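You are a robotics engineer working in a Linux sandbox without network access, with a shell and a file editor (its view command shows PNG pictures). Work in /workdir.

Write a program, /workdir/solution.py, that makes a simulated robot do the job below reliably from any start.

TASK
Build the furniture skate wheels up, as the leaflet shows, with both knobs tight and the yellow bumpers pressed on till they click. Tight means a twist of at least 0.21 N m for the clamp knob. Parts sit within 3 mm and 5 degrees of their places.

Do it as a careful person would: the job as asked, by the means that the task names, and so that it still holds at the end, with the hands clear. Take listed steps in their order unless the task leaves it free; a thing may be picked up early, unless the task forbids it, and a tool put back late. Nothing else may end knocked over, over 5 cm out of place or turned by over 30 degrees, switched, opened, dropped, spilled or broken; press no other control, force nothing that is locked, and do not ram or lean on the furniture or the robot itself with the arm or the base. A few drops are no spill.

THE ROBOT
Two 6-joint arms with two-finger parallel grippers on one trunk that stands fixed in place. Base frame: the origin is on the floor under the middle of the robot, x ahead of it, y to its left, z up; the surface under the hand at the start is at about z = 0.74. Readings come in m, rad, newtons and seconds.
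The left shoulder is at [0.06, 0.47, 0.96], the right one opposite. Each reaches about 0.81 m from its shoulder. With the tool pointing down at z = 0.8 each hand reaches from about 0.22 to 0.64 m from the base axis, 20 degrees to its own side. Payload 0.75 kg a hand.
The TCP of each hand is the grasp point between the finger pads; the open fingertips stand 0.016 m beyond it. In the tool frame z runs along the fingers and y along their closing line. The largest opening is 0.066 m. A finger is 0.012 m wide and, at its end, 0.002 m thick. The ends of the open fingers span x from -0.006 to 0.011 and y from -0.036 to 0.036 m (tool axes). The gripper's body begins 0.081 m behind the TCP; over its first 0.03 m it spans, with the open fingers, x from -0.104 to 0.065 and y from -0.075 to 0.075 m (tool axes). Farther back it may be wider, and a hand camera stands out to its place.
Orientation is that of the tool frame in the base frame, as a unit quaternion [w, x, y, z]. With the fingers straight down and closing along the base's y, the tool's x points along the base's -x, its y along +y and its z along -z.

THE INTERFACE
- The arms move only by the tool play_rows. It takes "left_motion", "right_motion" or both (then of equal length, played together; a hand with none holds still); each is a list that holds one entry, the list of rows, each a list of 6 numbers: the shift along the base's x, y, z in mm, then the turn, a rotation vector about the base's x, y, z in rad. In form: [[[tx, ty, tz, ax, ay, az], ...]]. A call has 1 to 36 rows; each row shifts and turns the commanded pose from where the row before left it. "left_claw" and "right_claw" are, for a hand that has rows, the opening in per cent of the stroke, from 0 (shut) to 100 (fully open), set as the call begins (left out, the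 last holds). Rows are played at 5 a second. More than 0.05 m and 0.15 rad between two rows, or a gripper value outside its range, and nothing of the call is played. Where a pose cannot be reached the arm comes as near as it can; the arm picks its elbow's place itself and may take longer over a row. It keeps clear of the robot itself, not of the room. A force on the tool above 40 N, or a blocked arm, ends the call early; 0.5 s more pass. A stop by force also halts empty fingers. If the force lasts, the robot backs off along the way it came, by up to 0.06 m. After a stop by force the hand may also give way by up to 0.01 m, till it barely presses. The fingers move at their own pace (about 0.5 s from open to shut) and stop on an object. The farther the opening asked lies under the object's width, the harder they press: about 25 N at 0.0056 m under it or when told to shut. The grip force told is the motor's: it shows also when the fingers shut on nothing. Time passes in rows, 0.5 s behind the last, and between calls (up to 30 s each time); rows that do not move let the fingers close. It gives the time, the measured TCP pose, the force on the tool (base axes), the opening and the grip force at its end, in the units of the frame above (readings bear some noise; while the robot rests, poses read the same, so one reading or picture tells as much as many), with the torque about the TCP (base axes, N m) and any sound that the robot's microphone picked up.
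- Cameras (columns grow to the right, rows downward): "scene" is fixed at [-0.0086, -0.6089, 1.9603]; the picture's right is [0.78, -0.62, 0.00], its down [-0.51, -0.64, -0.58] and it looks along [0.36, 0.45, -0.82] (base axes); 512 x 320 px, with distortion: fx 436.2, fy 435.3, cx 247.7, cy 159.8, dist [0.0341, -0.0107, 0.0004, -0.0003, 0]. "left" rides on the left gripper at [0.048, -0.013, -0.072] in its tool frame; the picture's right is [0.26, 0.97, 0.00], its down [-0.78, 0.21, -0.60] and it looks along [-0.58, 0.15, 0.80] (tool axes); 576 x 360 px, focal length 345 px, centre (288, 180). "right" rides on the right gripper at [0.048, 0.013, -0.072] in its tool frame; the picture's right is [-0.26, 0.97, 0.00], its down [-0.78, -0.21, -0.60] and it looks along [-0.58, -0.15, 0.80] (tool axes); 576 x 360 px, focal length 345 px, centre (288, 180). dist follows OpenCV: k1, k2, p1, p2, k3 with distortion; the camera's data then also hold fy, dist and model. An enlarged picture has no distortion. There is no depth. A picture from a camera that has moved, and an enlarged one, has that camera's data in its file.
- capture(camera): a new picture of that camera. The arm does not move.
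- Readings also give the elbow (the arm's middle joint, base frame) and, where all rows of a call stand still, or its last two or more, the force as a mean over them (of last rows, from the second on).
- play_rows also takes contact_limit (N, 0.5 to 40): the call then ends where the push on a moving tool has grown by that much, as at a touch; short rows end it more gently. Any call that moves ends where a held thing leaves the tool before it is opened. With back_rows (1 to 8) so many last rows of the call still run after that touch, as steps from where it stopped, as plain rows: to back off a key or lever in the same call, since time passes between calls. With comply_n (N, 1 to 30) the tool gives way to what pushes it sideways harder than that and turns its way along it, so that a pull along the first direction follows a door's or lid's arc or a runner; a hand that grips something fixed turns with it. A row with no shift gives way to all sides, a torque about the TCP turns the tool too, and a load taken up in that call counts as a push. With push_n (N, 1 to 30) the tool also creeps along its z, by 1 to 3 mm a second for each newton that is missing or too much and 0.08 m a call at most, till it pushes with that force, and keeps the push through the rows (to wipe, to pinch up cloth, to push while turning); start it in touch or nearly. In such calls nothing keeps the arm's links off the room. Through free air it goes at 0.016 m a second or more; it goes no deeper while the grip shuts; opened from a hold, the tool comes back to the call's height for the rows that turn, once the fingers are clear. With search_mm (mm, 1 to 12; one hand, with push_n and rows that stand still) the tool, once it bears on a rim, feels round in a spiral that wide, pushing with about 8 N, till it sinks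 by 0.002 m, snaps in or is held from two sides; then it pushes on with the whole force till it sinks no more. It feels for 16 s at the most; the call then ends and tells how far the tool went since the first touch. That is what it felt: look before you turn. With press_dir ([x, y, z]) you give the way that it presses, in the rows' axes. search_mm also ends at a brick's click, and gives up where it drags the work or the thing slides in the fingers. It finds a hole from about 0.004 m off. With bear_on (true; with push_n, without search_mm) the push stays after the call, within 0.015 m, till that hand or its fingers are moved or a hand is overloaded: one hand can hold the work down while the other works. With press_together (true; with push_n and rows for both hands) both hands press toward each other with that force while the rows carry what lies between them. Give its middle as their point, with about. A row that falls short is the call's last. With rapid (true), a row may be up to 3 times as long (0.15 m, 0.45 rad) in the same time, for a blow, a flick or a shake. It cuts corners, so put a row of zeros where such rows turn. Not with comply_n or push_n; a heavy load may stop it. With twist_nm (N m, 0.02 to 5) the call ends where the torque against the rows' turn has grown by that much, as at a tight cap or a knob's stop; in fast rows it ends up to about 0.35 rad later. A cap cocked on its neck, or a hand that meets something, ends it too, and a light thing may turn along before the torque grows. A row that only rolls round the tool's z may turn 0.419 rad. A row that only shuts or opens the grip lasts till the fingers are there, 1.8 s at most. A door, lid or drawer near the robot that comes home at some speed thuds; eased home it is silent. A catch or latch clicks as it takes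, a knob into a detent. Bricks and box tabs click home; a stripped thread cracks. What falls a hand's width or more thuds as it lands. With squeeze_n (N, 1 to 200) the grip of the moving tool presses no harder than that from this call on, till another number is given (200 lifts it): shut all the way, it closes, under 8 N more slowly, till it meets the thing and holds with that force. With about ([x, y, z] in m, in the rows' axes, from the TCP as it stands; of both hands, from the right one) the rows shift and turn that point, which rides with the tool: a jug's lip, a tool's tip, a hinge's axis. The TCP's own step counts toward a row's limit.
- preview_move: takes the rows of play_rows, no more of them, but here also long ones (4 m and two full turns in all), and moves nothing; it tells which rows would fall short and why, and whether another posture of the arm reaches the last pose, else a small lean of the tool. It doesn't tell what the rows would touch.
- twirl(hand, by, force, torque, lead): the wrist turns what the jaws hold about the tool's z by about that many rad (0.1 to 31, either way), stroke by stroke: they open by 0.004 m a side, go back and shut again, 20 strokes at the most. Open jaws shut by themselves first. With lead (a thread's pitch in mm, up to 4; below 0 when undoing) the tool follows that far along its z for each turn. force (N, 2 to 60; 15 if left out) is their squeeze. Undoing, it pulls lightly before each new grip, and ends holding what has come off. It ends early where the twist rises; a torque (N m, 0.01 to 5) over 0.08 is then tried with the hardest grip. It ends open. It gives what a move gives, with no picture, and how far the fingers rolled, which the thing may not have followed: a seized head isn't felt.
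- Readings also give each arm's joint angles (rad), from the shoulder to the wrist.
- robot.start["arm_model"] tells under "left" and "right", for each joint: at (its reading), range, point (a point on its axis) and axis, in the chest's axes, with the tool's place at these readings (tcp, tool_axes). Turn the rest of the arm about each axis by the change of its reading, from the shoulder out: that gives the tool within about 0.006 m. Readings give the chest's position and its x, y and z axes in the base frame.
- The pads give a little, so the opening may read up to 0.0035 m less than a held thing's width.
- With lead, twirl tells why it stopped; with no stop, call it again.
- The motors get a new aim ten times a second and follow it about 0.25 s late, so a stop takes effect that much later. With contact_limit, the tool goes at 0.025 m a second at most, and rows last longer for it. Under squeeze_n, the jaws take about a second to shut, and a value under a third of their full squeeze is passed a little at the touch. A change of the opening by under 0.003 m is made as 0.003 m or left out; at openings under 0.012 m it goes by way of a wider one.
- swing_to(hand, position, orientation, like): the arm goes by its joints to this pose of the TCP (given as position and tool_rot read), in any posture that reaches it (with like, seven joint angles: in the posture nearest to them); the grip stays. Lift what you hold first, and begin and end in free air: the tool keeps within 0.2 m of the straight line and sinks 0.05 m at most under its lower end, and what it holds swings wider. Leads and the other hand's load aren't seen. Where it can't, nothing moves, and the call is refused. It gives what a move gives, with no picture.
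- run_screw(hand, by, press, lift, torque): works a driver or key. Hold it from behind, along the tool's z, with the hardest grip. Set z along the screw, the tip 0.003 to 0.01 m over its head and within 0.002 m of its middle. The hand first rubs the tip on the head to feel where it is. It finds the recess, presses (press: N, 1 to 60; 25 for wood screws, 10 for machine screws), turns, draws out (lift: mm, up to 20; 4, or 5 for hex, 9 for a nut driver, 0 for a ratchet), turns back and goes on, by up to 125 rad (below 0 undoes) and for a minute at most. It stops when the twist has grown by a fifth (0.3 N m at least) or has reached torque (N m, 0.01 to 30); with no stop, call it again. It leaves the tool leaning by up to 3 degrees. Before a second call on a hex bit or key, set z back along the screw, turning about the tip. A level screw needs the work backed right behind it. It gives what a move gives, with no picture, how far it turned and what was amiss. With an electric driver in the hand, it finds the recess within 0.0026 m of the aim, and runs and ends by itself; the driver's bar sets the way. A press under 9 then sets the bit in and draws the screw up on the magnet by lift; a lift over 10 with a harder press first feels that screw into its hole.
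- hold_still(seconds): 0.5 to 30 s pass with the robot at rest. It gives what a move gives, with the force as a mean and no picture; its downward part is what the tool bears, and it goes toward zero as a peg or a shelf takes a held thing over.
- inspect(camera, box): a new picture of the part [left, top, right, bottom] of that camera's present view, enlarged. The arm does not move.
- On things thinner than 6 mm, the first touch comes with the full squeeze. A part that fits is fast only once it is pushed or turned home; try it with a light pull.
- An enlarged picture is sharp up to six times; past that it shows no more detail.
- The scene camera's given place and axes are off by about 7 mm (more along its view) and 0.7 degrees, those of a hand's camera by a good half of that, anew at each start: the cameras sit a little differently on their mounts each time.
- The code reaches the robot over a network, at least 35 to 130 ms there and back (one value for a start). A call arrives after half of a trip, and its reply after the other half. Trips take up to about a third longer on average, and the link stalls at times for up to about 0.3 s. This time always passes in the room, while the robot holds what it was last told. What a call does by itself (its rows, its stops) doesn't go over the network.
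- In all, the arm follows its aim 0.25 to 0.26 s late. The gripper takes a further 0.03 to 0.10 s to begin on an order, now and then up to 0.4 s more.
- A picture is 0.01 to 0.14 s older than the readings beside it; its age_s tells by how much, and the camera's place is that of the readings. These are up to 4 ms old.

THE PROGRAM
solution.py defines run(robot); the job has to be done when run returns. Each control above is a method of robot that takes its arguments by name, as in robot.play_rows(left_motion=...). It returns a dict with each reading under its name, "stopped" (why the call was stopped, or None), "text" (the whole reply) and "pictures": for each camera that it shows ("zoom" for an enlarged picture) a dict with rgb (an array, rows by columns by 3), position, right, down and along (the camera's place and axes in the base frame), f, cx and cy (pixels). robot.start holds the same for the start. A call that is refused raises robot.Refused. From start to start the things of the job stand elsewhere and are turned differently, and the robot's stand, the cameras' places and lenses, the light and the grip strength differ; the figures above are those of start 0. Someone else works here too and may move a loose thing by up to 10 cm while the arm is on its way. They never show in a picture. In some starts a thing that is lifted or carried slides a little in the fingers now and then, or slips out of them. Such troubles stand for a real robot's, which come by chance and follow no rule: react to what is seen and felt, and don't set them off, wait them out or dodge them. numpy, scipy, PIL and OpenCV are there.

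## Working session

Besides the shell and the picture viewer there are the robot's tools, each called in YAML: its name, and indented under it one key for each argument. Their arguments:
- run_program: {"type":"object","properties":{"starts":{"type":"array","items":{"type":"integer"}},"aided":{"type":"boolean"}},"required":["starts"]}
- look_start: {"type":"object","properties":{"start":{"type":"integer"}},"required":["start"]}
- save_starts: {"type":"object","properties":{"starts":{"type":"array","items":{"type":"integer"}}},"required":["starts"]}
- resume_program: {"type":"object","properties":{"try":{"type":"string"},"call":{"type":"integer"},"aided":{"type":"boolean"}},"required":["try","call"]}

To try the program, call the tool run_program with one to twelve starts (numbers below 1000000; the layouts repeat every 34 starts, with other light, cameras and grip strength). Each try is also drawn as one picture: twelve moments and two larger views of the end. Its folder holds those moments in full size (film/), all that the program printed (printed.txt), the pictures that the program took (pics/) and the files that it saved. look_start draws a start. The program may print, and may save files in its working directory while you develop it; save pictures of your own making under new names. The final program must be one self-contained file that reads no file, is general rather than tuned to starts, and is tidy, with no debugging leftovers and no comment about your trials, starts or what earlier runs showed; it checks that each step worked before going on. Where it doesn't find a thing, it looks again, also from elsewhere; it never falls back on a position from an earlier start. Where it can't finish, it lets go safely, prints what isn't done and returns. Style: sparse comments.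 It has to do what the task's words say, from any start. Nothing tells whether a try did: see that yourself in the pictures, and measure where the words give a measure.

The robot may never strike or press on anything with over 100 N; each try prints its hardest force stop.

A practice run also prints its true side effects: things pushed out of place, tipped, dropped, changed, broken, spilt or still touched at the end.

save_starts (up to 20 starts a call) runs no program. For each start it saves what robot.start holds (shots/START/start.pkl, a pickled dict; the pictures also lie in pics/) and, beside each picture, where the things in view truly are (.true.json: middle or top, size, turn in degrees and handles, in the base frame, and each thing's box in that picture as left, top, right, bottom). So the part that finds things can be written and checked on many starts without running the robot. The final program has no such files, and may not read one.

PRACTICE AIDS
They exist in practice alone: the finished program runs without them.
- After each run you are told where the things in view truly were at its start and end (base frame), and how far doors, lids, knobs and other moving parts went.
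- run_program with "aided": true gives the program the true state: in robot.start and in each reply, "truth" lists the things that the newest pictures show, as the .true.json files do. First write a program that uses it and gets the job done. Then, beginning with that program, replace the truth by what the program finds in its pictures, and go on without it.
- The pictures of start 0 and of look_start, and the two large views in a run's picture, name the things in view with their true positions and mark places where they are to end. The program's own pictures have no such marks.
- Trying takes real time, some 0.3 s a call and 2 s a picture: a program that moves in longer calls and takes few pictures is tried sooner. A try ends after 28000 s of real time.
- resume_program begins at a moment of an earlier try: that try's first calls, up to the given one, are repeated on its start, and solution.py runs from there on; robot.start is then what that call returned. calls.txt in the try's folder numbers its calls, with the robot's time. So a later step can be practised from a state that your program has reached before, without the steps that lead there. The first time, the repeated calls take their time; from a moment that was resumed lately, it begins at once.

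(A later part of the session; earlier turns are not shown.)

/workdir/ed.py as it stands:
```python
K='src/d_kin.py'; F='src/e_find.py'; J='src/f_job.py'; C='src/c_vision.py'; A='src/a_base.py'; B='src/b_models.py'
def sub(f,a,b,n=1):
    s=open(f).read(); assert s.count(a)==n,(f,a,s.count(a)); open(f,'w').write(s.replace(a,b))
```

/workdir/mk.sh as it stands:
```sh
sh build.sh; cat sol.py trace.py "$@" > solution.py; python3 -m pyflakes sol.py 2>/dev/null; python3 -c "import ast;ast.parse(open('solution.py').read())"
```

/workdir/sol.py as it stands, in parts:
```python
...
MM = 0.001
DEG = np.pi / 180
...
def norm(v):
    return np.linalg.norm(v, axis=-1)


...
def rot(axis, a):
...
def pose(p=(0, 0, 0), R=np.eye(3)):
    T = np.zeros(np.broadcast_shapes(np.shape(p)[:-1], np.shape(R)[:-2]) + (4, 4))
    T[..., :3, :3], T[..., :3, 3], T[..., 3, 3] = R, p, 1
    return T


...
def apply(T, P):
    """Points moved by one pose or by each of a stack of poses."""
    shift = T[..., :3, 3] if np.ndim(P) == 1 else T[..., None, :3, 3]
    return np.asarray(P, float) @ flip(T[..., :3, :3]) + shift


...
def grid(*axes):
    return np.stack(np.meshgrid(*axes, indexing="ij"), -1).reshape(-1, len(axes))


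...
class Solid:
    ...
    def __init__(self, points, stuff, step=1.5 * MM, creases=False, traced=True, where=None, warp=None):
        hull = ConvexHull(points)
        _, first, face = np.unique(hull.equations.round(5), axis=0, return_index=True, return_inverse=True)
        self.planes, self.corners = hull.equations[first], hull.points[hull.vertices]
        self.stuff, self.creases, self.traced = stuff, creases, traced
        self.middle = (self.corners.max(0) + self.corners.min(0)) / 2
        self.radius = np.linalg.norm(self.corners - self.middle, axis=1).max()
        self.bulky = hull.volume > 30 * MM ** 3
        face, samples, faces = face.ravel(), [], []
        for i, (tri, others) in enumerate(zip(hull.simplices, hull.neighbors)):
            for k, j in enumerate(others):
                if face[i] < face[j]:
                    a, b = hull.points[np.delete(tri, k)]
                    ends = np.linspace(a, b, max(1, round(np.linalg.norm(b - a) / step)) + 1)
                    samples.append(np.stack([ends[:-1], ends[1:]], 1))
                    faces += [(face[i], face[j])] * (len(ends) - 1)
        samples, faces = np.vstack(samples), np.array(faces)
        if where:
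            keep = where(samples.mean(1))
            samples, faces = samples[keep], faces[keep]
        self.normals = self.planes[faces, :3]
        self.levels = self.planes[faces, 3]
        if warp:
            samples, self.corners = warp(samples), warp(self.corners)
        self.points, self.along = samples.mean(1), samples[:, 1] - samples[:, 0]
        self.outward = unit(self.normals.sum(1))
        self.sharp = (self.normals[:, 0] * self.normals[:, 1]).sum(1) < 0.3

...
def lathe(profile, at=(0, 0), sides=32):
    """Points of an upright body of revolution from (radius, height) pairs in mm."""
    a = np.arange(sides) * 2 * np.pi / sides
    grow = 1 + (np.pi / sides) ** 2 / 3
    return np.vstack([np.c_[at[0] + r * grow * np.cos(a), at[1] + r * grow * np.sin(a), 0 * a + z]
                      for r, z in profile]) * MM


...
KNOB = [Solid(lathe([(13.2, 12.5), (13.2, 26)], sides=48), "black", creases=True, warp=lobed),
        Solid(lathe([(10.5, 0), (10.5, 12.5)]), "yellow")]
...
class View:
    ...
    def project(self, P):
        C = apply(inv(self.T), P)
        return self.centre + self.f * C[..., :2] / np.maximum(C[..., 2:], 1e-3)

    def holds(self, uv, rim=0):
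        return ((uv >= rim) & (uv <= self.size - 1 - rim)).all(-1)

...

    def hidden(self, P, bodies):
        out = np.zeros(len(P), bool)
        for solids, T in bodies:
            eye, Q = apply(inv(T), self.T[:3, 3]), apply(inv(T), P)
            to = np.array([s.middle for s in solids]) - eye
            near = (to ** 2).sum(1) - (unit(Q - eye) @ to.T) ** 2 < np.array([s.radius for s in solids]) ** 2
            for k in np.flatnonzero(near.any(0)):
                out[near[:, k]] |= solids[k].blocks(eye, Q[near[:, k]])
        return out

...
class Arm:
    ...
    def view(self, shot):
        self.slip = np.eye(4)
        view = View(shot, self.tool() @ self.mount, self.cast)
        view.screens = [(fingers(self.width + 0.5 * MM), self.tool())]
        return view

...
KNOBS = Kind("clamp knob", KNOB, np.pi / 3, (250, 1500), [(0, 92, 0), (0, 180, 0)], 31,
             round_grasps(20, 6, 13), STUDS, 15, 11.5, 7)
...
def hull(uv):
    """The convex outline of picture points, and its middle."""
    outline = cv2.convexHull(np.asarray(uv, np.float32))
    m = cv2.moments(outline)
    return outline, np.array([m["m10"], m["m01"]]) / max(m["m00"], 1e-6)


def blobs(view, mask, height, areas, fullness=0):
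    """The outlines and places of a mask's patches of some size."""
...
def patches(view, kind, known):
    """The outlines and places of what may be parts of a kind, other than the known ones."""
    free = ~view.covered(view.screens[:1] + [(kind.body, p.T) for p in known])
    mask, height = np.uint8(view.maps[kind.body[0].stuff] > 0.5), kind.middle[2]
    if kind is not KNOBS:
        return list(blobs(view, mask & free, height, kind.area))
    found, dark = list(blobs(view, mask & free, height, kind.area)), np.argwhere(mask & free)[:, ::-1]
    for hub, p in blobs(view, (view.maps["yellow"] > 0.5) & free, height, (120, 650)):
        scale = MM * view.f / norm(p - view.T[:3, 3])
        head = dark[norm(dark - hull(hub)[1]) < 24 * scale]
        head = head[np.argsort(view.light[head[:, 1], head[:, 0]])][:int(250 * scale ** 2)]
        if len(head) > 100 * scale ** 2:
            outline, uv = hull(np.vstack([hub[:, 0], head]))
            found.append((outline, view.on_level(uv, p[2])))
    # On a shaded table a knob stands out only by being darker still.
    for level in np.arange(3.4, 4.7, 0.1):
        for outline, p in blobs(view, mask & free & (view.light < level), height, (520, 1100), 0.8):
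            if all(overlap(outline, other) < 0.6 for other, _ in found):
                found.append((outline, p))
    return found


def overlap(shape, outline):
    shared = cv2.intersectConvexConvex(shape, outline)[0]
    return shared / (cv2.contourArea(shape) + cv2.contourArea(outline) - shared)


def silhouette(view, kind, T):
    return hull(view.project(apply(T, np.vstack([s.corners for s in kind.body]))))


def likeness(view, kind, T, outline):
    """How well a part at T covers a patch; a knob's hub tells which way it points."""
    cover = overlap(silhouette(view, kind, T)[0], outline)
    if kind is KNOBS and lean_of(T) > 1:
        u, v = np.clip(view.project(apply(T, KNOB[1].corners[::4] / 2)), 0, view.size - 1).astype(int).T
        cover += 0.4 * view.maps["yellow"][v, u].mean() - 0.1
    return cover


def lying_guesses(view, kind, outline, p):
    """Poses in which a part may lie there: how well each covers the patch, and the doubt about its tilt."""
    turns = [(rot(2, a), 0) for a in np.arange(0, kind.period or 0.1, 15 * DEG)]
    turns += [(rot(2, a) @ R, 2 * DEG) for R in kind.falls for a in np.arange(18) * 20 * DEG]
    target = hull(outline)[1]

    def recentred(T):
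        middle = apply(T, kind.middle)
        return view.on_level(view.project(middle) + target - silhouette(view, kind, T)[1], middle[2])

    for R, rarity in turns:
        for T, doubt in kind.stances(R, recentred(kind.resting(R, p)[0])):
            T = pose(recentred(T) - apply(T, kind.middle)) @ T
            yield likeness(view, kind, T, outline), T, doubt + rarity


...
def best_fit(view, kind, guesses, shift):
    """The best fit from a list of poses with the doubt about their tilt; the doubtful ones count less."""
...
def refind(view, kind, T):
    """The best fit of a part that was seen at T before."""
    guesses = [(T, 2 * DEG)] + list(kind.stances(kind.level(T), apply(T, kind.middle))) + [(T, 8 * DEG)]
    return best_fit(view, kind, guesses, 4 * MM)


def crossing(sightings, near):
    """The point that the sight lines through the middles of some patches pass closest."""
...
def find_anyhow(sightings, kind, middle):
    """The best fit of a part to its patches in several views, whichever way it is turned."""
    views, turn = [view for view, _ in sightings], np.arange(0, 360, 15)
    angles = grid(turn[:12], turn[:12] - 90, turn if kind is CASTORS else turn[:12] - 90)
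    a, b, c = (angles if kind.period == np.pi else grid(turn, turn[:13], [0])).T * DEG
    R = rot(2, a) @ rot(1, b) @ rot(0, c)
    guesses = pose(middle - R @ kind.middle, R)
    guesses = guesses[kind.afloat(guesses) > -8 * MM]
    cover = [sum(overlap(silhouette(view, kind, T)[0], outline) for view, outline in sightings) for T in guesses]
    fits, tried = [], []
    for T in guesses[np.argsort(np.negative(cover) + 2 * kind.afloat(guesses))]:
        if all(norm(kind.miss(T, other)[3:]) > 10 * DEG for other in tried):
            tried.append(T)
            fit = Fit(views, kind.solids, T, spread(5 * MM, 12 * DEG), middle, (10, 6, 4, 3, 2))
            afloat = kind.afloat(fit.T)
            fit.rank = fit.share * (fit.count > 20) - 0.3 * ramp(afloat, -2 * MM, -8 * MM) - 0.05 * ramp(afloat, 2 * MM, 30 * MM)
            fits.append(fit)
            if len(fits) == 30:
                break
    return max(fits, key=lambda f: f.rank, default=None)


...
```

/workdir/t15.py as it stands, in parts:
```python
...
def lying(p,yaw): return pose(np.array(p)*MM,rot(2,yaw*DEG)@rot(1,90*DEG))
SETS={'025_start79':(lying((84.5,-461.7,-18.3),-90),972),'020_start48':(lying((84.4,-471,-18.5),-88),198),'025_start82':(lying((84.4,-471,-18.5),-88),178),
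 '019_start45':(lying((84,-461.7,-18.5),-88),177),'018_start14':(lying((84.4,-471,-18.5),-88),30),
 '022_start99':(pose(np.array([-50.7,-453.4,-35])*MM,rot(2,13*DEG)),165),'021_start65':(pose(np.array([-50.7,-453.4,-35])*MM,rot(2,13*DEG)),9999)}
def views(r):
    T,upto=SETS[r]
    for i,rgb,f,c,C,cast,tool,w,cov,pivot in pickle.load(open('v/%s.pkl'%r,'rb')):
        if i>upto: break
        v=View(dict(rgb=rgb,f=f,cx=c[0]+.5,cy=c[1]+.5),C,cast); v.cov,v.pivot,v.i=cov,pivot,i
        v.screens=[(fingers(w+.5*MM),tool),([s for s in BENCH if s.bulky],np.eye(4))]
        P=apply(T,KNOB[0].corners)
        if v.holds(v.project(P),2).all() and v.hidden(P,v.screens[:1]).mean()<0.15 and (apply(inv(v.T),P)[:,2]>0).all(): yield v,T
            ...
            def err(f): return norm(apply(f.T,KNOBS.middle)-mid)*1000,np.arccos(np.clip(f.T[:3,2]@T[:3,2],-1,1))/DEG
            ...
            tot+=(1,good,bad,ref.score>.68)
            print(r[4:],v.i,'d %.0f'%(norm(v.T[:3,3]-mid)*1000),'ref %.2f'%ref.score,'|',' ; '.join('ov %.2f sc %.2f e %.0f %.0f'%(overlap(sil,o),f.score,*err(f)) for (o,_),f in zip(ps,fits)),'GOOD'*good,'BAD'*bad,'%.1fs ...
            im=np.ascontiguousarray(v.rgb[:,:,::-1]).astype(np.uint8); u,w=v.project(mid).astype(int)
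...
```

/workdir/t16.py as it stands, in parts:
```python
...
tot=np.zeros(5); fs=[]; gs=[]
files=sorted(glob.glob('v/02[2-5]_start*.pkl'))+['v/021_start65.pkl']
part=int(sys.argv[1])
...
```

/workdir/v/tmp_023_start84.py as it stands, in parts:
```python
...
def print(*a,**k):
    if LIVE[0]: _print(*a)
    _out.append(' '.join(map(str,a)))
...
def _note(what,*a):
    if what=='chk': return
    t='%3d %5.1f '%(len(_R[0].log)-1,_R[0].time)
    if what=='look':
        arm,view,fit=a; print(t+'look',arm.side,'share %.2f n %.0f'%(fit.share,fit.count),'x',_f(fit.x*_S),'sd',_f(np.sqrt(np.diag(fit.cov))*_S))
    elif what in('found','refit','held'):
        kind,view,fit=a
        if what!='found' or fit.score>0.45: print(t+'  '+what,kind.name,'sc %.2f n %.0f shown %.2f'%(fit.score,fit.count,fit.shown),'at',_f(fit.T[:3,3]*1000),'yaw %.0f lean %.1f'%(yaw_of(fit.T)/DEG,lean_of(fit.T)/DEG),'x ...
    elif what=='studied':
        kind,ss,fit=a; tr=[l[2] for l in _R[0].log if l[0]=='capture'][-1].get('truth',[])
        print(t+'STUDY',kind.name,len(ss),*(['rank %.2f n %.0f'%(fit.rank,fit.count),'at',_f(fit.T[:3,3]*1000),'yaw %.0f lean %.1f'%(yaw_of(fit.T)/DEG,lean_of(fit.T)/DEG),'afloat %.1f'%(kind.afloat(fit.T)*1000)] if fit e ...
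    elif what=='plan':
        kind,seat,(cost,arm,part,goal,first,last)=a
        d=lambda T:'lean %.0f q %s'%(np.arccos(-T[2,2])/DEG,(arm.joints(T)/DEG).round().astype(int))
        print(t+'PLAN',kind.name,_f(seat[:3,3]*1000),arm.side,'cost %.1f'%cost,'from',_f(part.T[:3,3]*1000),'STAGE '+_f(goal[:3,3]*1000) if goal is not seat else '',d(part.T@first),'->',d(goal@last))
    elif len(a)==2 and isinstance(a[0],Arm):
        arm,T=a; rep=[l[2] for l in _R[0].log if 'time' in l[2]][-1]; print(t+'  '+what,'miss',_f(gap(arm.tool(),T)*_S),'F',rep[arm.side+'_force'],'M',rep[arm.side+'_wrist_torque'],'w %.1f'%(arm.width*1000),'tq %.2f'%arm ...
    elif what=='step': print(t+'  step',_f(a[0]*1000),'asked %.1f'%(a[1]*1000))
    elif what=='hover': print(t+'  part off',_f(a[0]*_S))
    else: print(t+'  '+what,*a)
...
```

View /workdir/v/m.png

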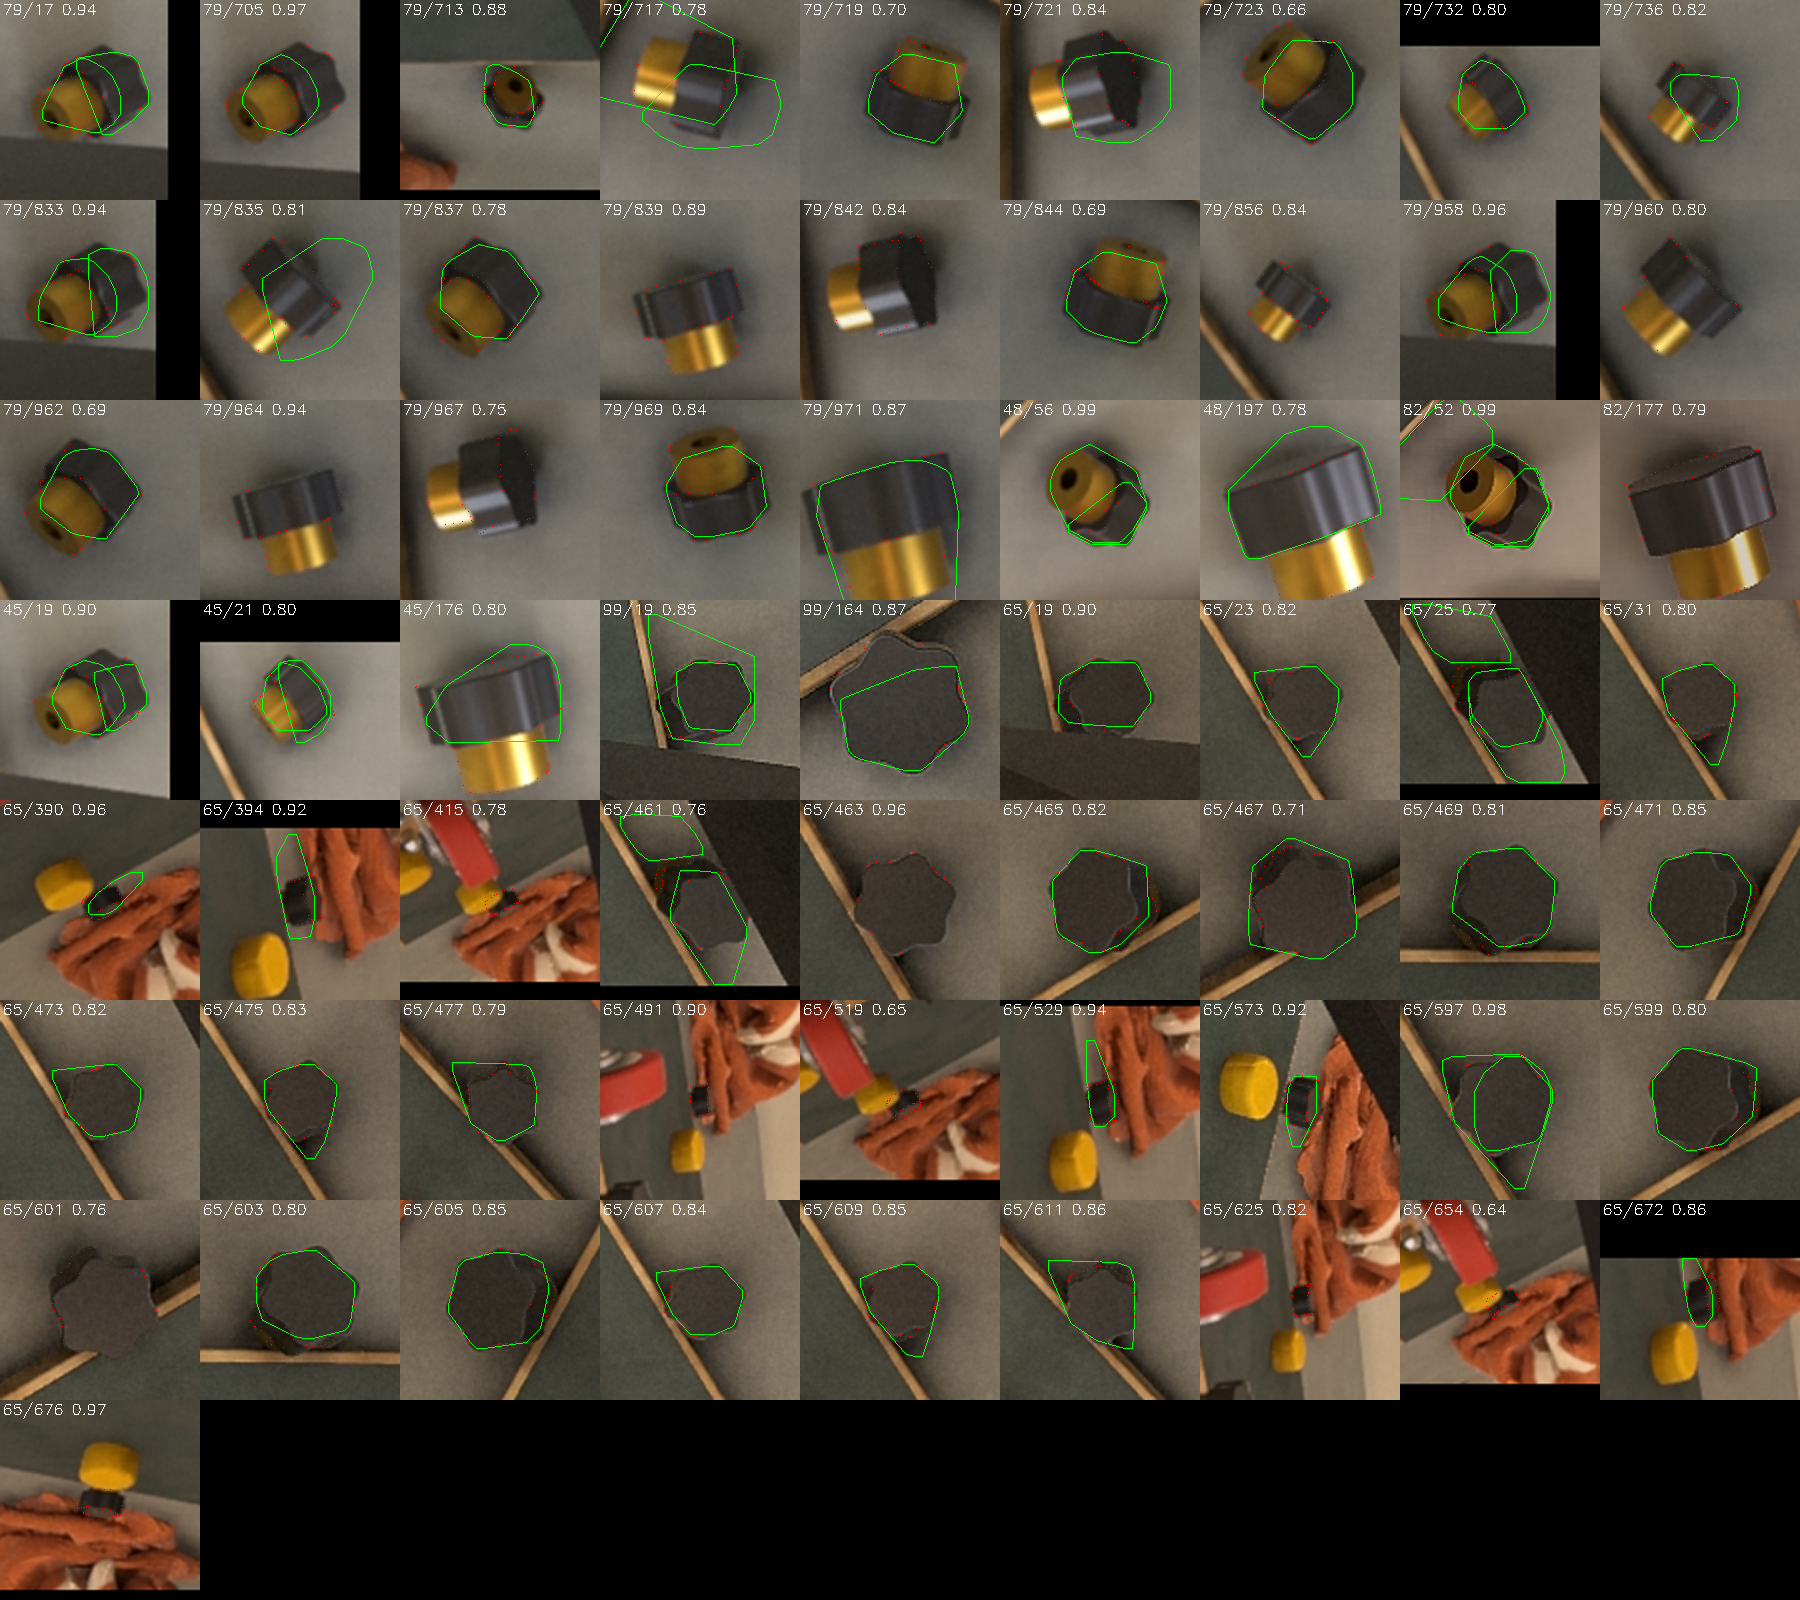

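```bash
cd /workdir; sed -i 's/lying((84.5,-461.7,-18.3),-90)/lying((84,-461.5,-18.6),-78)/; s/lying((84,-461.7,-18.5),-88),177/lying((84,-461.5,-18.6),-78),177/' t15.py; cat > t17.py <<'E'
from t15 import *
np.set_printoptions(precision=2)
for r in list(SETS)[:4]:
    for n,(v,T) in enumerate(views(r)):
        if r.endswith('79') and n%3: continue
        f=refind(v,KNOBS,T); P=apply(f.T,lathe([(10.7,z) for z in np.arange(1,12,1.5)],sides=40)); P=P[~v.hidden(P,[(KNOB,f.T)])]
        u,w=v.project(P).round().astype(int).T; rg,bg=(v.tints[w,u]).T
        W=grid([-90,0,90],np.arange(-438,-436,5),[-21])*MM; W=np.c_[np.linspace(-140,140,60),np.full(60,-438),np.full(60,-21)]*MM; uv=v.project(W); ok=v.holds(uv)&~v.hidden(W,v.screens[:1]); a,b=uv[ok].round().astype(int).T
        print(r[9:],v.i,'r-g',np.quantile(rg,[.1,.5,.9]),'g-b',np.quantile(-bg,[.1,.5,.9]),'yel %.2f'%(v.maps['yellow'][w,u]>.5).mean(),'| wood',(np.quantile(v.tints[b,a]*(1,-1),.8,axis=0) if ok.any() else ''))
E
python3 t17.py
```

```text
79 17 r-g [0.19 0.27 0.36] g-b [0.34 0.82 1.07] yel 0.47 | wood [0.25 0.41]
79 717 r-g [0.12 0.22 0.34] g-b [0.27 0.61 1.07] yel 0.32 | wood [0.26 0.38]
79 723 r-g [0.19 0.27 0.35] g-b [0.33 0.88 1.11] yel 0.51 | wood [0.26 0.43]
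79 833 r-g [0.2  0.28 0.35] g-b [0.38 0.88 1.08] yel 0.52 | wood [0.25 0.41]
79 839 r-g [0.14 0.22 0.34] g-b [0.26 0.7  1.07] yel 0.36 | wood [0.27 0.43]
79 856 r-g [0.08 0.24 0.33] g-b [0.13 0.67 1.03] yel 0.31 | wood [0.26 0.39]
79 962 r-g [0.19 0.27 0.34] g-b [0.34 0.87 1.08] yel 0.51 | wood [0.27 0.42]
79 969 r-g [0.18 0.28 0.37] g-b [0.36 0.89 1.1 ] yel 0.51 | wood [0.27 0.44]
48 56 r-g [0.21 0.31 0.43] g-b [0.38 0.81 1.08] yel 0.42 | wood [0.23 0.35]
48 197 r-g [0.11 0.24 0.34] g-b [0.23 0.6  1.07] yel 0.32 | wood [0.28 0.43]
82 52 r-g [0.29 0.38 0.5 ] g-b [0.44 0.84 1.14] yel 0.43 | wood [0.28 0.36]
82 177 r-g [0.12 0.32 0.41] g-b [0.11 0.84 1.13] yel 0.49 | wood [0.33 0.48]
45 19 r-g [0.21 0.29 0.36] g-b [0.38 0.85 1.08] yel 0.49 | wood [0.24 0.4 ]
45 21 r-g [0.18 0.28 0.32] g-b [0.32 0.73 1.05] yel 0.40 | wood [0.24 0.4 ]
45 176 r-g [0.11 0.24 0.33] g-b [0.26 0.62 1.04] yel 0.36 | wood [0.25 0.41]
```

```bash
cd /workdir; python3 - <<'E'
from ed import *
sub(F,'''blobs(view, (view.maps["yellow"] > 0.5) & free, height, (120, 650))''','''blobs(view, (view.maps["yellow"] > 0) & free, height, (80, 650))''')
sub(F,'''0.4 * view.maps["yellow"][v, u].mean() - 0.1''','''0.4 * (view.maps["yellow"][v, u] > 0).mean() - 0.15''')
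E
sh mk.sh; export OMP_NUM_THREADS=1 OPENBLAS_NUM_THREADS=1; python3 t15.py | cut -c1-150 | grep -v "start65.*GOOD  "; time (python3 t16.py 0 > v/a.txt & python3 t16.py 1 > v/b.txt; wait); cat v/a.txt v/b.txt
```

```text
start79 17 d 337 ref 0.92 | ov 0.49 sc 0.55 e 3 90 ; ov 0.59 sc 0.89 e 1 1 GOOD  0.5s
start79 705 d 341 ref 0.96 | ov 0.59 sc 0.46 e 10 89   0.3s
start79 713 d 466 ref 0.89 | ov 0.75 sc 0.74 e 39 7  BAD 0.3s
start79 717 d 205 ref 0.79 | ov 0.39 sc 0.73 e 2 2 ; ov 0.51 sc 0.27 e 21 90 GOOD  0.8s
start79 719 d 219 ref 0.71 | ov 0.72 sc 0.72 e 2 1 GOOD  0.4s
start79 721 d 213 ref 0.78 | ov 0.48 sc 0.46 e 5 90 ; ov 0.53 sc 0.31 e 15 88   0.8s
start79 723 d 210 ref 0.69 | ov 0.75 sc 0.75 e 1 1 GOOD  0.4s
start79 732 d 329 ref 0.85 | ov 0.73 sc 0.77 e 2 6 GOOD  0.3s
start79 736 d 305 ref 0.75 | ov 0.58 sc 0.37 e 19 90 ; ov 0.45 sc 0.79 e 0 3 GOOD  0.6s
start79 833 d 338 ref 0.95 | ov 0.45 sc 0.53 e 4 90 ; ov 0.57 sc 0.42 e 10 89   0.6s
start79 835 d 213 ref 0.76 | ov 0.38 sc 0.75 e 2 3 ; ov 0.61 sc 0.42 e 14 89 GOOD  0.7s
start79 837 d 215 ref 0.77 | ov 0.75 sc 0.79 e 1 1 GOOD  0.4s
start79 839 d 209 ref 0.89 | ov 0.62 sc 0.47 e 13 89   0.4s
start79 842 d 213 ref 0.76 | ov 0.48 sc 0.41 e 14 89   0.4s
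start79 844 d 215 ref 0.76 | ov 0.76 sc 0.77 e 2 2 GOOD  0.4s
start79 856 d 306 ref 0.79 | ov 0.57 sc 0.37 e 22 90   0.4s
start79 958 d 337 ref 0.96 | ov 0.41 sc 0.39 e 4 90 ; ov 0.56 sc 0.96 e 1 1 GOOD  0.5s
start79 960 d 210 ref 0.81 | ov 0.62 sc 0.43 e 14 88   0.4s
start79 962 d 218 ref 0.70 | ov 0.79 sc 0.82 e 2 0 GOOD  0.3s
start79 964 d 208 ref 0.87 | ov 0.61 sc 0.47 e 13 89   0.4s
start79 967 d 211 ref 0.77 | ov 0.49 sc 0.37 e 15 91   0.4s
start79 969 d 215 ref 0.83 | ov 0.80 sc 0.84 e 2 1 GOOD  0.4s
start79 971 d 150 ref 0.83 | ov 0.68 sc 0.32 e 11 85   0.5s
start48 56 d 272 ref 0.99 | ov 0.40 sc 0.51 e 3 20 ; ov 0.87 sc 0.98 e 2 1 GOOD  0.3s
start48 197 d 149 ref 0.78 | ov 0.54 sc 0.82 e 1 2 ; ov 0.61 sc 0.82 e 4 6 GOOD  0.9s
start82 52 d 273 ref 0.99 | ov 0.50 sc 0.40 e 12 5 ; ov 0.05 sc 0.34 e 51 178 ; ov 0.87 sc 0.99 e 0 1 GOOD  0.8s
start82 177 d 155 ref 0.79 | ov 0.61 sc 0.81 e 1 2 GOOD  0.4s
start45 19 d 347 ref 0.91 | ov 0.33 sc 0.43 e 3 90 ; ov 0.62 sc 0.90 e 1 1 GOOD  0.6s
start45 21 d 337 ref 0.77 | ov 0.49 sc 0.74 e 2 7 ; ov 0.72 sc 0.77 e 1 2 GOOD  0.5s
start45 176 d 165 ref 0.77 | ov 0.54 sc 0.82 e 1 7 ; ov 0.74 sc 0.82 e 1 7 GOOD  0.8s
start99 19 d 339 ref 0.85 | ov 0.56 sc 0.70 e 15 1 ; ov 0.68 sc 0.86 e 0 1 GOOD BAD 0.6s
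start99 164 d 164 ref 0.87 | ov 0.70 sc 0.87 e 2 1 GOOD  0.3s
start65 19 d 336 ref 0.90 | ov 0.76 sc 0.67 e 15 0   0.3s
start65 390 d 570 ref 0.96 | ov 0.36 sc 0.50 e 40 0   0.2s
start65 394 d 537 ref 0.92 | ov 0.40 sc 0.61 e 35 0   0.2s
start65 415 d 733 ref 0.78 |    0.0s
start65 461 d 337 ref 0.76 | ov 0.52 sc 0.46 e 3 0 ; ov 0.00 sc 0.46 e 34 95   0.6s
start65 463 d 218 ref 0.96 |    0.0s
start65 491 d 740 ref 0.90 |    0.0s
start65 519 d 717 ref 0.65 |    0.0s
start65 529 d 552 ref 0.94 | ov 0.41 sc 0.50 e 38 0   0.2s
start65 573 d 529 ref 0.92 | ov 0.49 sc 0.71 e 32 0  BAD 0.2s
start65 601 d 206 ref 0.76 |    0.0s
start65 605 d 214 ref 0.85 | ov 0.89 sc 0.54 e 14 0   0.3s
start65 625 d 738 ref 0.82 |    0.0s
start65 654 d 733 ref 0.64 |    0.0s
start65 672 d 578 ref 0.86 | ov 0.45 sc 0.68 e 40 0  BAD 0.2s
start65 676 d 582 ref 0.97 |    0.0s
views, good, bad, refit ok [64 37  4 62]
miss 77 12 [ 85. 417.  -2.] lean 0 | BAD 65 366 [  -8. -128.   19.] sc 0.78 sh 1.00 lean 1 near 330
BAD 65 573 [ -57. -425.   -2.] sc 0.71 sh 1.00 lean 0 near 31
BAD 65 672 [ -46. -416.   -2.] sc 0.68 sh 1.00 lean 0 near 39

visible, found, bad, time, patches [ 59.   58.    3.  129.5 441. ] false q [0.36, 0.5, 0.57] good q [0.77, 0.82]
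BAD 99 19 [ -53. -447.   -2.] sc 0.70 sh 1.00 lean 1 near 13
miss 84 13 [  14. -369.   -2.] lean 0 | BAD 79 747 [  -7. -118.   19.] sc 0.69 sh 1.00 lean 1 near 377
BAD 79 867 [  -6. -118.   19.] sc 0.69 sh 1.00 lean 1 near 377
miss 85 15 [  58. -263.   -2.] lean 0 | 
visible, found, bad, time, patches [ 55.   51.    3.  118.4 416. ] false q [0.3, 0.5, 0.62] good q [0.76, 0.82]
real	2m16.514s
user	4m16.451s
sys	0m1.061s
```

```bash
cd /workdir; cat > t17.py <<'E'
from t15 import *
for v,T in views('025_start79'):
    if v.i not in (705,839,842,856,960,971): continue
    mid=apply(T,KNOBS.middle)
    for o,p in patches(v,KNOBS,[]):
        if norm(hull(o)[1]-v.project(mid))>45: continue
        gs=sorted(lying_guesses(v,KNOBS,o,p),key=lambda g:g[2]/2-g[0]); err=lambda G:(norm(apply(G,KNOBS.middle)-mid)*1000,np.arccos(np.clip(G[:3,2]@T[:3,2],-1,1))/DEG)
        print(v.i,(p-mid)*1000,len(gs),' '.join('%.2f/%.0f/%.0f'%(g[0],*err(g[1])) for g in gs[:8]))
        k=min(range(len(gs)),key=lambda k:err(gs[k][1])[0]+err(gs[k][1])[1]/3); g=gs[k]; f=best_fit(v,KNOBS,[g[1:]],8*MM)
        print('     nearest: rank',k,'%.2f/%.0f/%.0f'%(g[0],*err(g[1])),(apply(g[1],KNOBS.middle)-mid)*1000,'-> %.2f %.0f %.0f'%(f.score,*err(f.T)))
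E
python3 t17.py
```

```text
705 [-0.6 10.2  2.9] 40 0.75/11/90 0.75/11/90 0.75/11/90 0.75/11/90 0.74/11/90 0.74/11/90 0.74/11/90 0.74/11/90
     nearest: rank 23 0.71/6/3 [ 0.2  5.5 -0.3] -> 0.95 1 1
839 [-3.  12.   2.8] 40 0.78/18/90 0.78/18/90 0.78/18/90 0.78/18/90 0.78/18/90 0.78/18/90 0.78/18/90 0.78/18/90
     nearest: rank 29 0.64/7/3 [-1.   7.3 -0.3] -> 0.31 8 27
842 [ 3.6 12.5  2.8] 40 0.90/19/90 0.90/19/90 0.89/19/90 0.89/19/90 0.89/19/90 0.89/19/90 0.88/19/90 0.88/19/90
     nearest: rank 26 0.73/10/3 [ 3.7  9.  -0.3] -> 0.32 13 4
856 [-1.5 13.3  2.9] 40 0.71/19/90 0.71/19/90 0.69/19/90 0.69/19/90 0.69/19/90 0.69/19/90 0.69/19/90 0.69/19/90
     nearest: rank 36 0.52/8/3 [-0.1  8.4 -0.3] -> 0.43 16 7
960 [-1.8 11.6  2.9] 40 0.82/17/90 0.82/17/90 0.82/17/90 0.82/17/90 0.81/17/90 0.81/17/90 0.81/17/90 0.81/17/90
     nearest: rank 24 0.66/7/3 [-0.9  6.5 -0.3] -> 0.74 2 3
971 [-3.1 10.5  2.9] 40 0.73/16/90 0.73/16/90 0.73/16/90 0.73/16/90 0.73/16/90 0.73/16/90 0.71/16/90 0.71/16/90
     nearest: rank 18 0.70/6/3 [-1.1  5.6 -0.3] -> 0.82 1 1
```

```bash
cd /workdir; python3 - <<'E'
from ed import *
sub(F,"< 24 * scale]","< 17 * scale]")
sub(F,"[:int(250 * scale ** 2)]","[:int(200 * scale ** 2)]")
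sub(F,"len(head) > 100 * scale ** 2","len(head) > 60 * scale ** 2")
sub(F,'''    turns += [(rot(2, a) @ R, 2 * DEG) for R in kind.falls for a in np.arange(18) * 20 * DEG]
''','''    turns += [(rot(2, a) @ R, 2 * DEG) for R in kind.falls for a in np.arange(18 if R[2, 2] > -0.9 else 1) * 20 * DEG]
''')
E
sh mk.sh; export OMP_NUM_THREADS=1 OPENBLAS_NUM_THREADS=1; python3 t15.py | cut -c1-150 | grep -v "GOOD  " | grep -v "d [5-7][0-9][0-9]"
```

```text
start79 17 d 337 ref 0.92 | ov 0.49 sc 0.55 e 3 90   0.2s
start79 705 d 341 ref 0.96 |    0.0s
start79 713 d 466 ref 0.89 | ov 0.55 sc 0.70 e 42 5  BAD 0.3s
start79 721 d 213 ref 0.78 | ov 0.48 sc 0.53 e 2 178 ; ov 0.39 sc 0.47 e 15 84   0.6s
start79 723 d 210 ref 0.69 | ov 0.64 sc 0.62 e 2 3   0.4s
start79 833 d 338 ref 0.95 | ov 0.45 sc 0.53 e 4 90   0.2s
start79 839 d 209 ref 0.89 | ov 0.54 sc 0.44 e 13 89   0.3s
start79 842 d 213 ref 0.76 | ov 0.26 sc 0.34 e 18 90   0.3s
start79 856 d 306 ref 0.79 | ov 0.54 sc 0.50 e 7 90   0.2s
start79 958 d 337 ref 0.96 | ov 0.41 sc 0.39 e 4 90   0.3s
start79 960 d 210 ref 0.81 | ov 0.52 sc 0.45 e 8 90   0.3s
start79 962 d 218 ref 0.70 | ov 0.65 sc 0.53 e 7 90   0.3s
start79 967 d 211 ref 0.77 | ov 0.37 sc 0.35 e 16 98   0.3s
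start82 177 d 155 ref 0.79 | ov 0.54 sc 0.68 e 2 8   0.3s
start45 19 d 347 ref 0.91 | ov 0.33 sc 0.43 e 3 90   0.2s
start99 19 d 339 ref 0.85 | ov 0.56 sc 0.70 e 15 1 ; ov 0.68 sc 0.86 e 0 1 GOOD BAD 0.6s
start65 19 d 336 ref 0.90 | ov 0.76 sc 0.67 e 15 0   0.2s
start65 461 d 337 ref 0.76 | ov 0.52 sc 0.46 e 3 0 ; ov 0.00 sc 0.46 e 34 95   0.5s
start65 463 d 218 ref 0.96 |    0.0s
start65 601 d 206 ref 0.76 |    0.0s
start65 605 d 214 ref 0.85 | ov 0.89 sc 0.54 e 14 0   0.4s
views, good, bad, refit ok [64 33  4 62]
```

```bash
cd /workdir; python3 - <<'E'
from ed import *
s=open(F).read()
a=s.index("    found, dark = list(blobs"); b=s.index("    # On a shaded table")
s=s[:a]+'''    found, brass = list(blobs(view, mask & free, height, kind.area)), view.maps["yellow"] > 0
    for hub, p in blobs(view, brass & free, 16 * MM, (80, 650)):
        R = rot(2, np.arange(18) * 20 * DEG) @ kind.falls[0]
        poses = pose(p - R @ KNOB[1].middle, R)
        dark = view.mean(view.maps["dark"] * mask * free + brass / 4, apply(poses, core(KNOB[0])))
        if dark.max() > 0.25:
            found.append((silhouette(view, kind, poses[dark.argmax()])[0], apply(poses[dark.argmax()], kind.middle)))
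'''+s[b:]
open(F,'w').write(s)
sub(F,'''        u, v = np.clip(view.project(apply(T, KNOB[1].corners[::4] / 2)), 0, view.size - 1).astype(int).T
        cover += 0.4 * (view.maps["yellow"][v, u] > 0).mean() - 0.15
''','''        cover += 0.4 * view.mean(view.maps["yellow"] > 0, apply(T, KNOB[1].core)) - 0.15
''')
sub(F,"core(KNOB[0])","KNOB[0].core")
sub(B,'''        self.points, self.along = samples''','''        self.core = (self.corners[::3] * 3 + self.middle) / 4
        self.points, self.along = samples''')
sub(C,'''    def hidden(self, P, bodies):''','''    def mean(self, image, P):
        uv = np.clip(self.project(P), 0, self.size - 1).astype(int)
        return image[uv[..., 1], uv[..., 0]].mean(-1)

    def hidden(self, P, bodies):''')
E
sh mk.sh; export OMP_NUM_THREADS=1 OPENBLAS_NUM_THREADS=1; python3 t15.py | cut -c1-150 | grep -v "GOOD  " | grep -v "d [5-7][0-9][0-9]"
```

```text
start79 713 d 466 ref 0.89 | ov 0.83 sc 0.91 e 26 6  BAD 0.3s
start79 721 d 213 ref 0.78 | ov 0.48 sc 0.53 e 2 178 ; ov 0.61 sc 0.37 e 14 72   0.5s
start99 19 d 339 ref 0.85 | ov 0.56 sc 0.70 e 15 1 ; ov 0.68 sc 0.86 e 0 1 GOOD BAD 0.5s
start65 19 d 336 ref 0.90 | ov 0.76 sc 0.67 e 15 0   0.2s
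start65 461 d 337 ref 0.76 | ov 0.52 sc 0.46 e 3 0 ; ov 0.00 sc 0.46 e 34 95   0.5s
start65 463 d 218 ref 0.96 |    0.0s
start65 601 d 206 ref 0.76 |    0.0s
start65 605 d 214 ref 0.85 | ov 0.89 sc 0.54 e 14 0   0.3s
views, good, bad, refit ok [64 46  4 62]
```

```bash
cd /workdir; python3 -c "
import cv2; im=cv2.imread('v/m.png'); cv2.imwrite('v/m.png',im[:800])"
```

```text
(no output)
```

View /workdir/v/m.png

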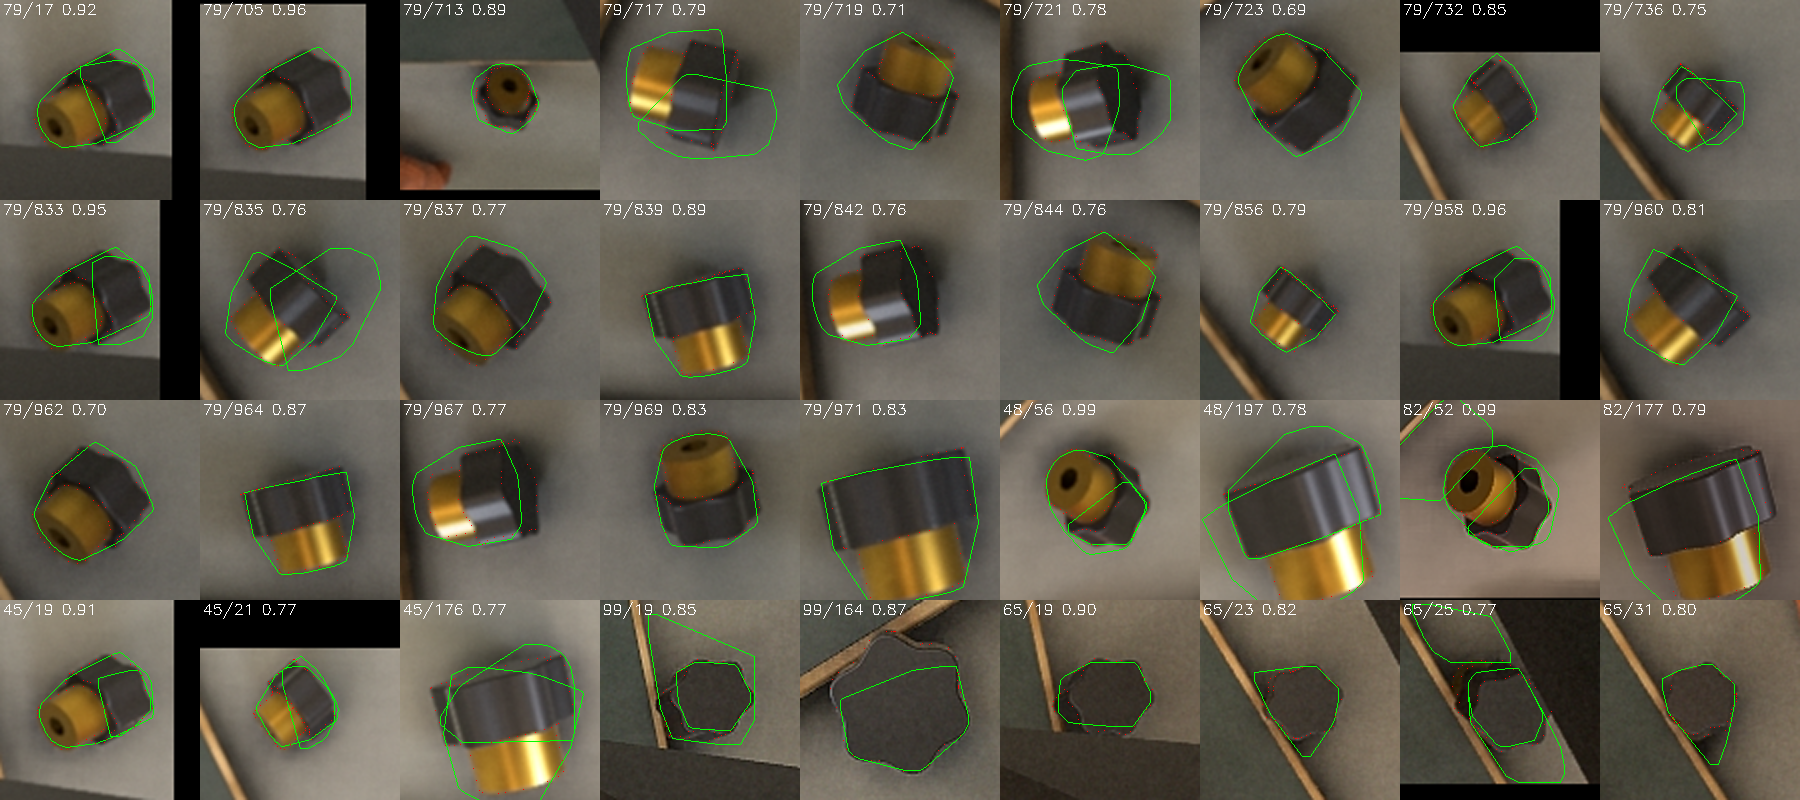

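```bash
cd /workdir; python3 - <<'E'
from ed import *
sub(F,'''    cover = [sum(overlap(silhouette(view, kind, T)[0], outline) for view, outline in sightings) for T in guesses]''',
'''    cover = [sum(likeness(view, kind, T, outline) for view, outline in sightings) for T in guesses]''')
E
sh mk.sh; cat > t17.py <<'E'
from t15 import *
for r,groups in (('025_start79',[(719,721,723),(835,837,844),(962,969),(717,839,842),(960,964,967)]),('021_start65',[(465,467,469),(599,603,605),(597,471,605)])):
  V={v.i:(v,T) for v,T in views(r)}
  for g in groups:
    ss=[]; T=V[g[0]][1]; mid=apply(T,KNOBS.middle); p=mid+(0.004,0.006,0)
    for i in g:
        v=V[i][0]; o=min((o for o,_ in patches(v,KNOBS,[])),key=lambda o:norm(hull(o)[1]-v.project(p))); ss.append((v,o)); p=crossing(ss,p)
    t=time.time(); f=find_anyhow(ss,KNOBS,p)
    print(g,(p-mid)*1000,'rank %.2f'%f.rank,'e %.0f %.0f'%(norm(apply(f.T,KNOBS.middle)-mid)*1000,np.arccos(f.T[:3,2]@T[:3,2])/DEG),'%.1fs'%(time.time()-t))
E
export OMP_NUM_THREADS=1 OPENBLAS_NUM_THREADS=1; python3 t17.py;  (python3 t16.py 0 > v/a.txt & python3 t16.py 1 > v/b.txt; wait); cat v/a.txt v/b.txt
```

```text
(719, 721, 723) [-0.2 -0.8 -8.2] rank 0.73 e 2 2 2.2s
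(835, 837, 844) [0.9 5.1 1. ] rank 0.72 e 2 2 2.3s
(962, 969) [0.4 3.4 0.8] rank 0.72 e 2 2 1.6s
(717, 839, 842) [ 1.   9.1 -2.3] rank 0.37 e 8 83 2.2s
(960, 964, 967) [ 1.   8.7 -1.5] rank 0.38 e 6 22 2.1s
(465, 467, 469) [-0.5 -0.7  1.5] rank 0.76 e 1 4 1.9s
(599, 603, 605) [-0.7 -0.9  0.5] rank 0.79 e 1 4 2.0s
(597, 471, 605) [-1.5  0.8  3.8] rank 0.85 e 1 4 1.9s
miss 77 12 [ 85. 417.  -2.] lean 0 | BAD 65 366 [  -8. -128.   19.] sc 0.78 sh 1.00 lean 1 near 330
BAD 65 573 [ -57. -425.   -2.] sc 0.71 sh 1.00 lean 0 near 31
BAD 65 672 [ -46. -416.   -2.] sc 0.68 sh 1.00 lean 0 near 39

visible, found, bad, time, patches [ 59.   58.    3.  117.1 414. ] false q [0.34, 0.49, 0.54] good q [0.77, 0.82]
BAD 99 19 [ -53. -447.   -2.] sc 0.70 sh 1.00 lean 1 near 13
miss 84 13 [  14. -369.   -2.] lean 0 | BAD 79 747 [  -7. -118.   19.] sc 0.69 sh 1.00 lean 1 near 377
BAD 79 867 [  -6. -118.   19.] sc 0.69 sh 1.00 lean 1 near 377
miss 85 15 [  58. -263.   -2.] lean 0 | 
visible, found, bad, time, patches [ 55.  53.   3. 112. 404.] false q [0.3, 0.5, 0.62] good q [0.76, 0.82]
```

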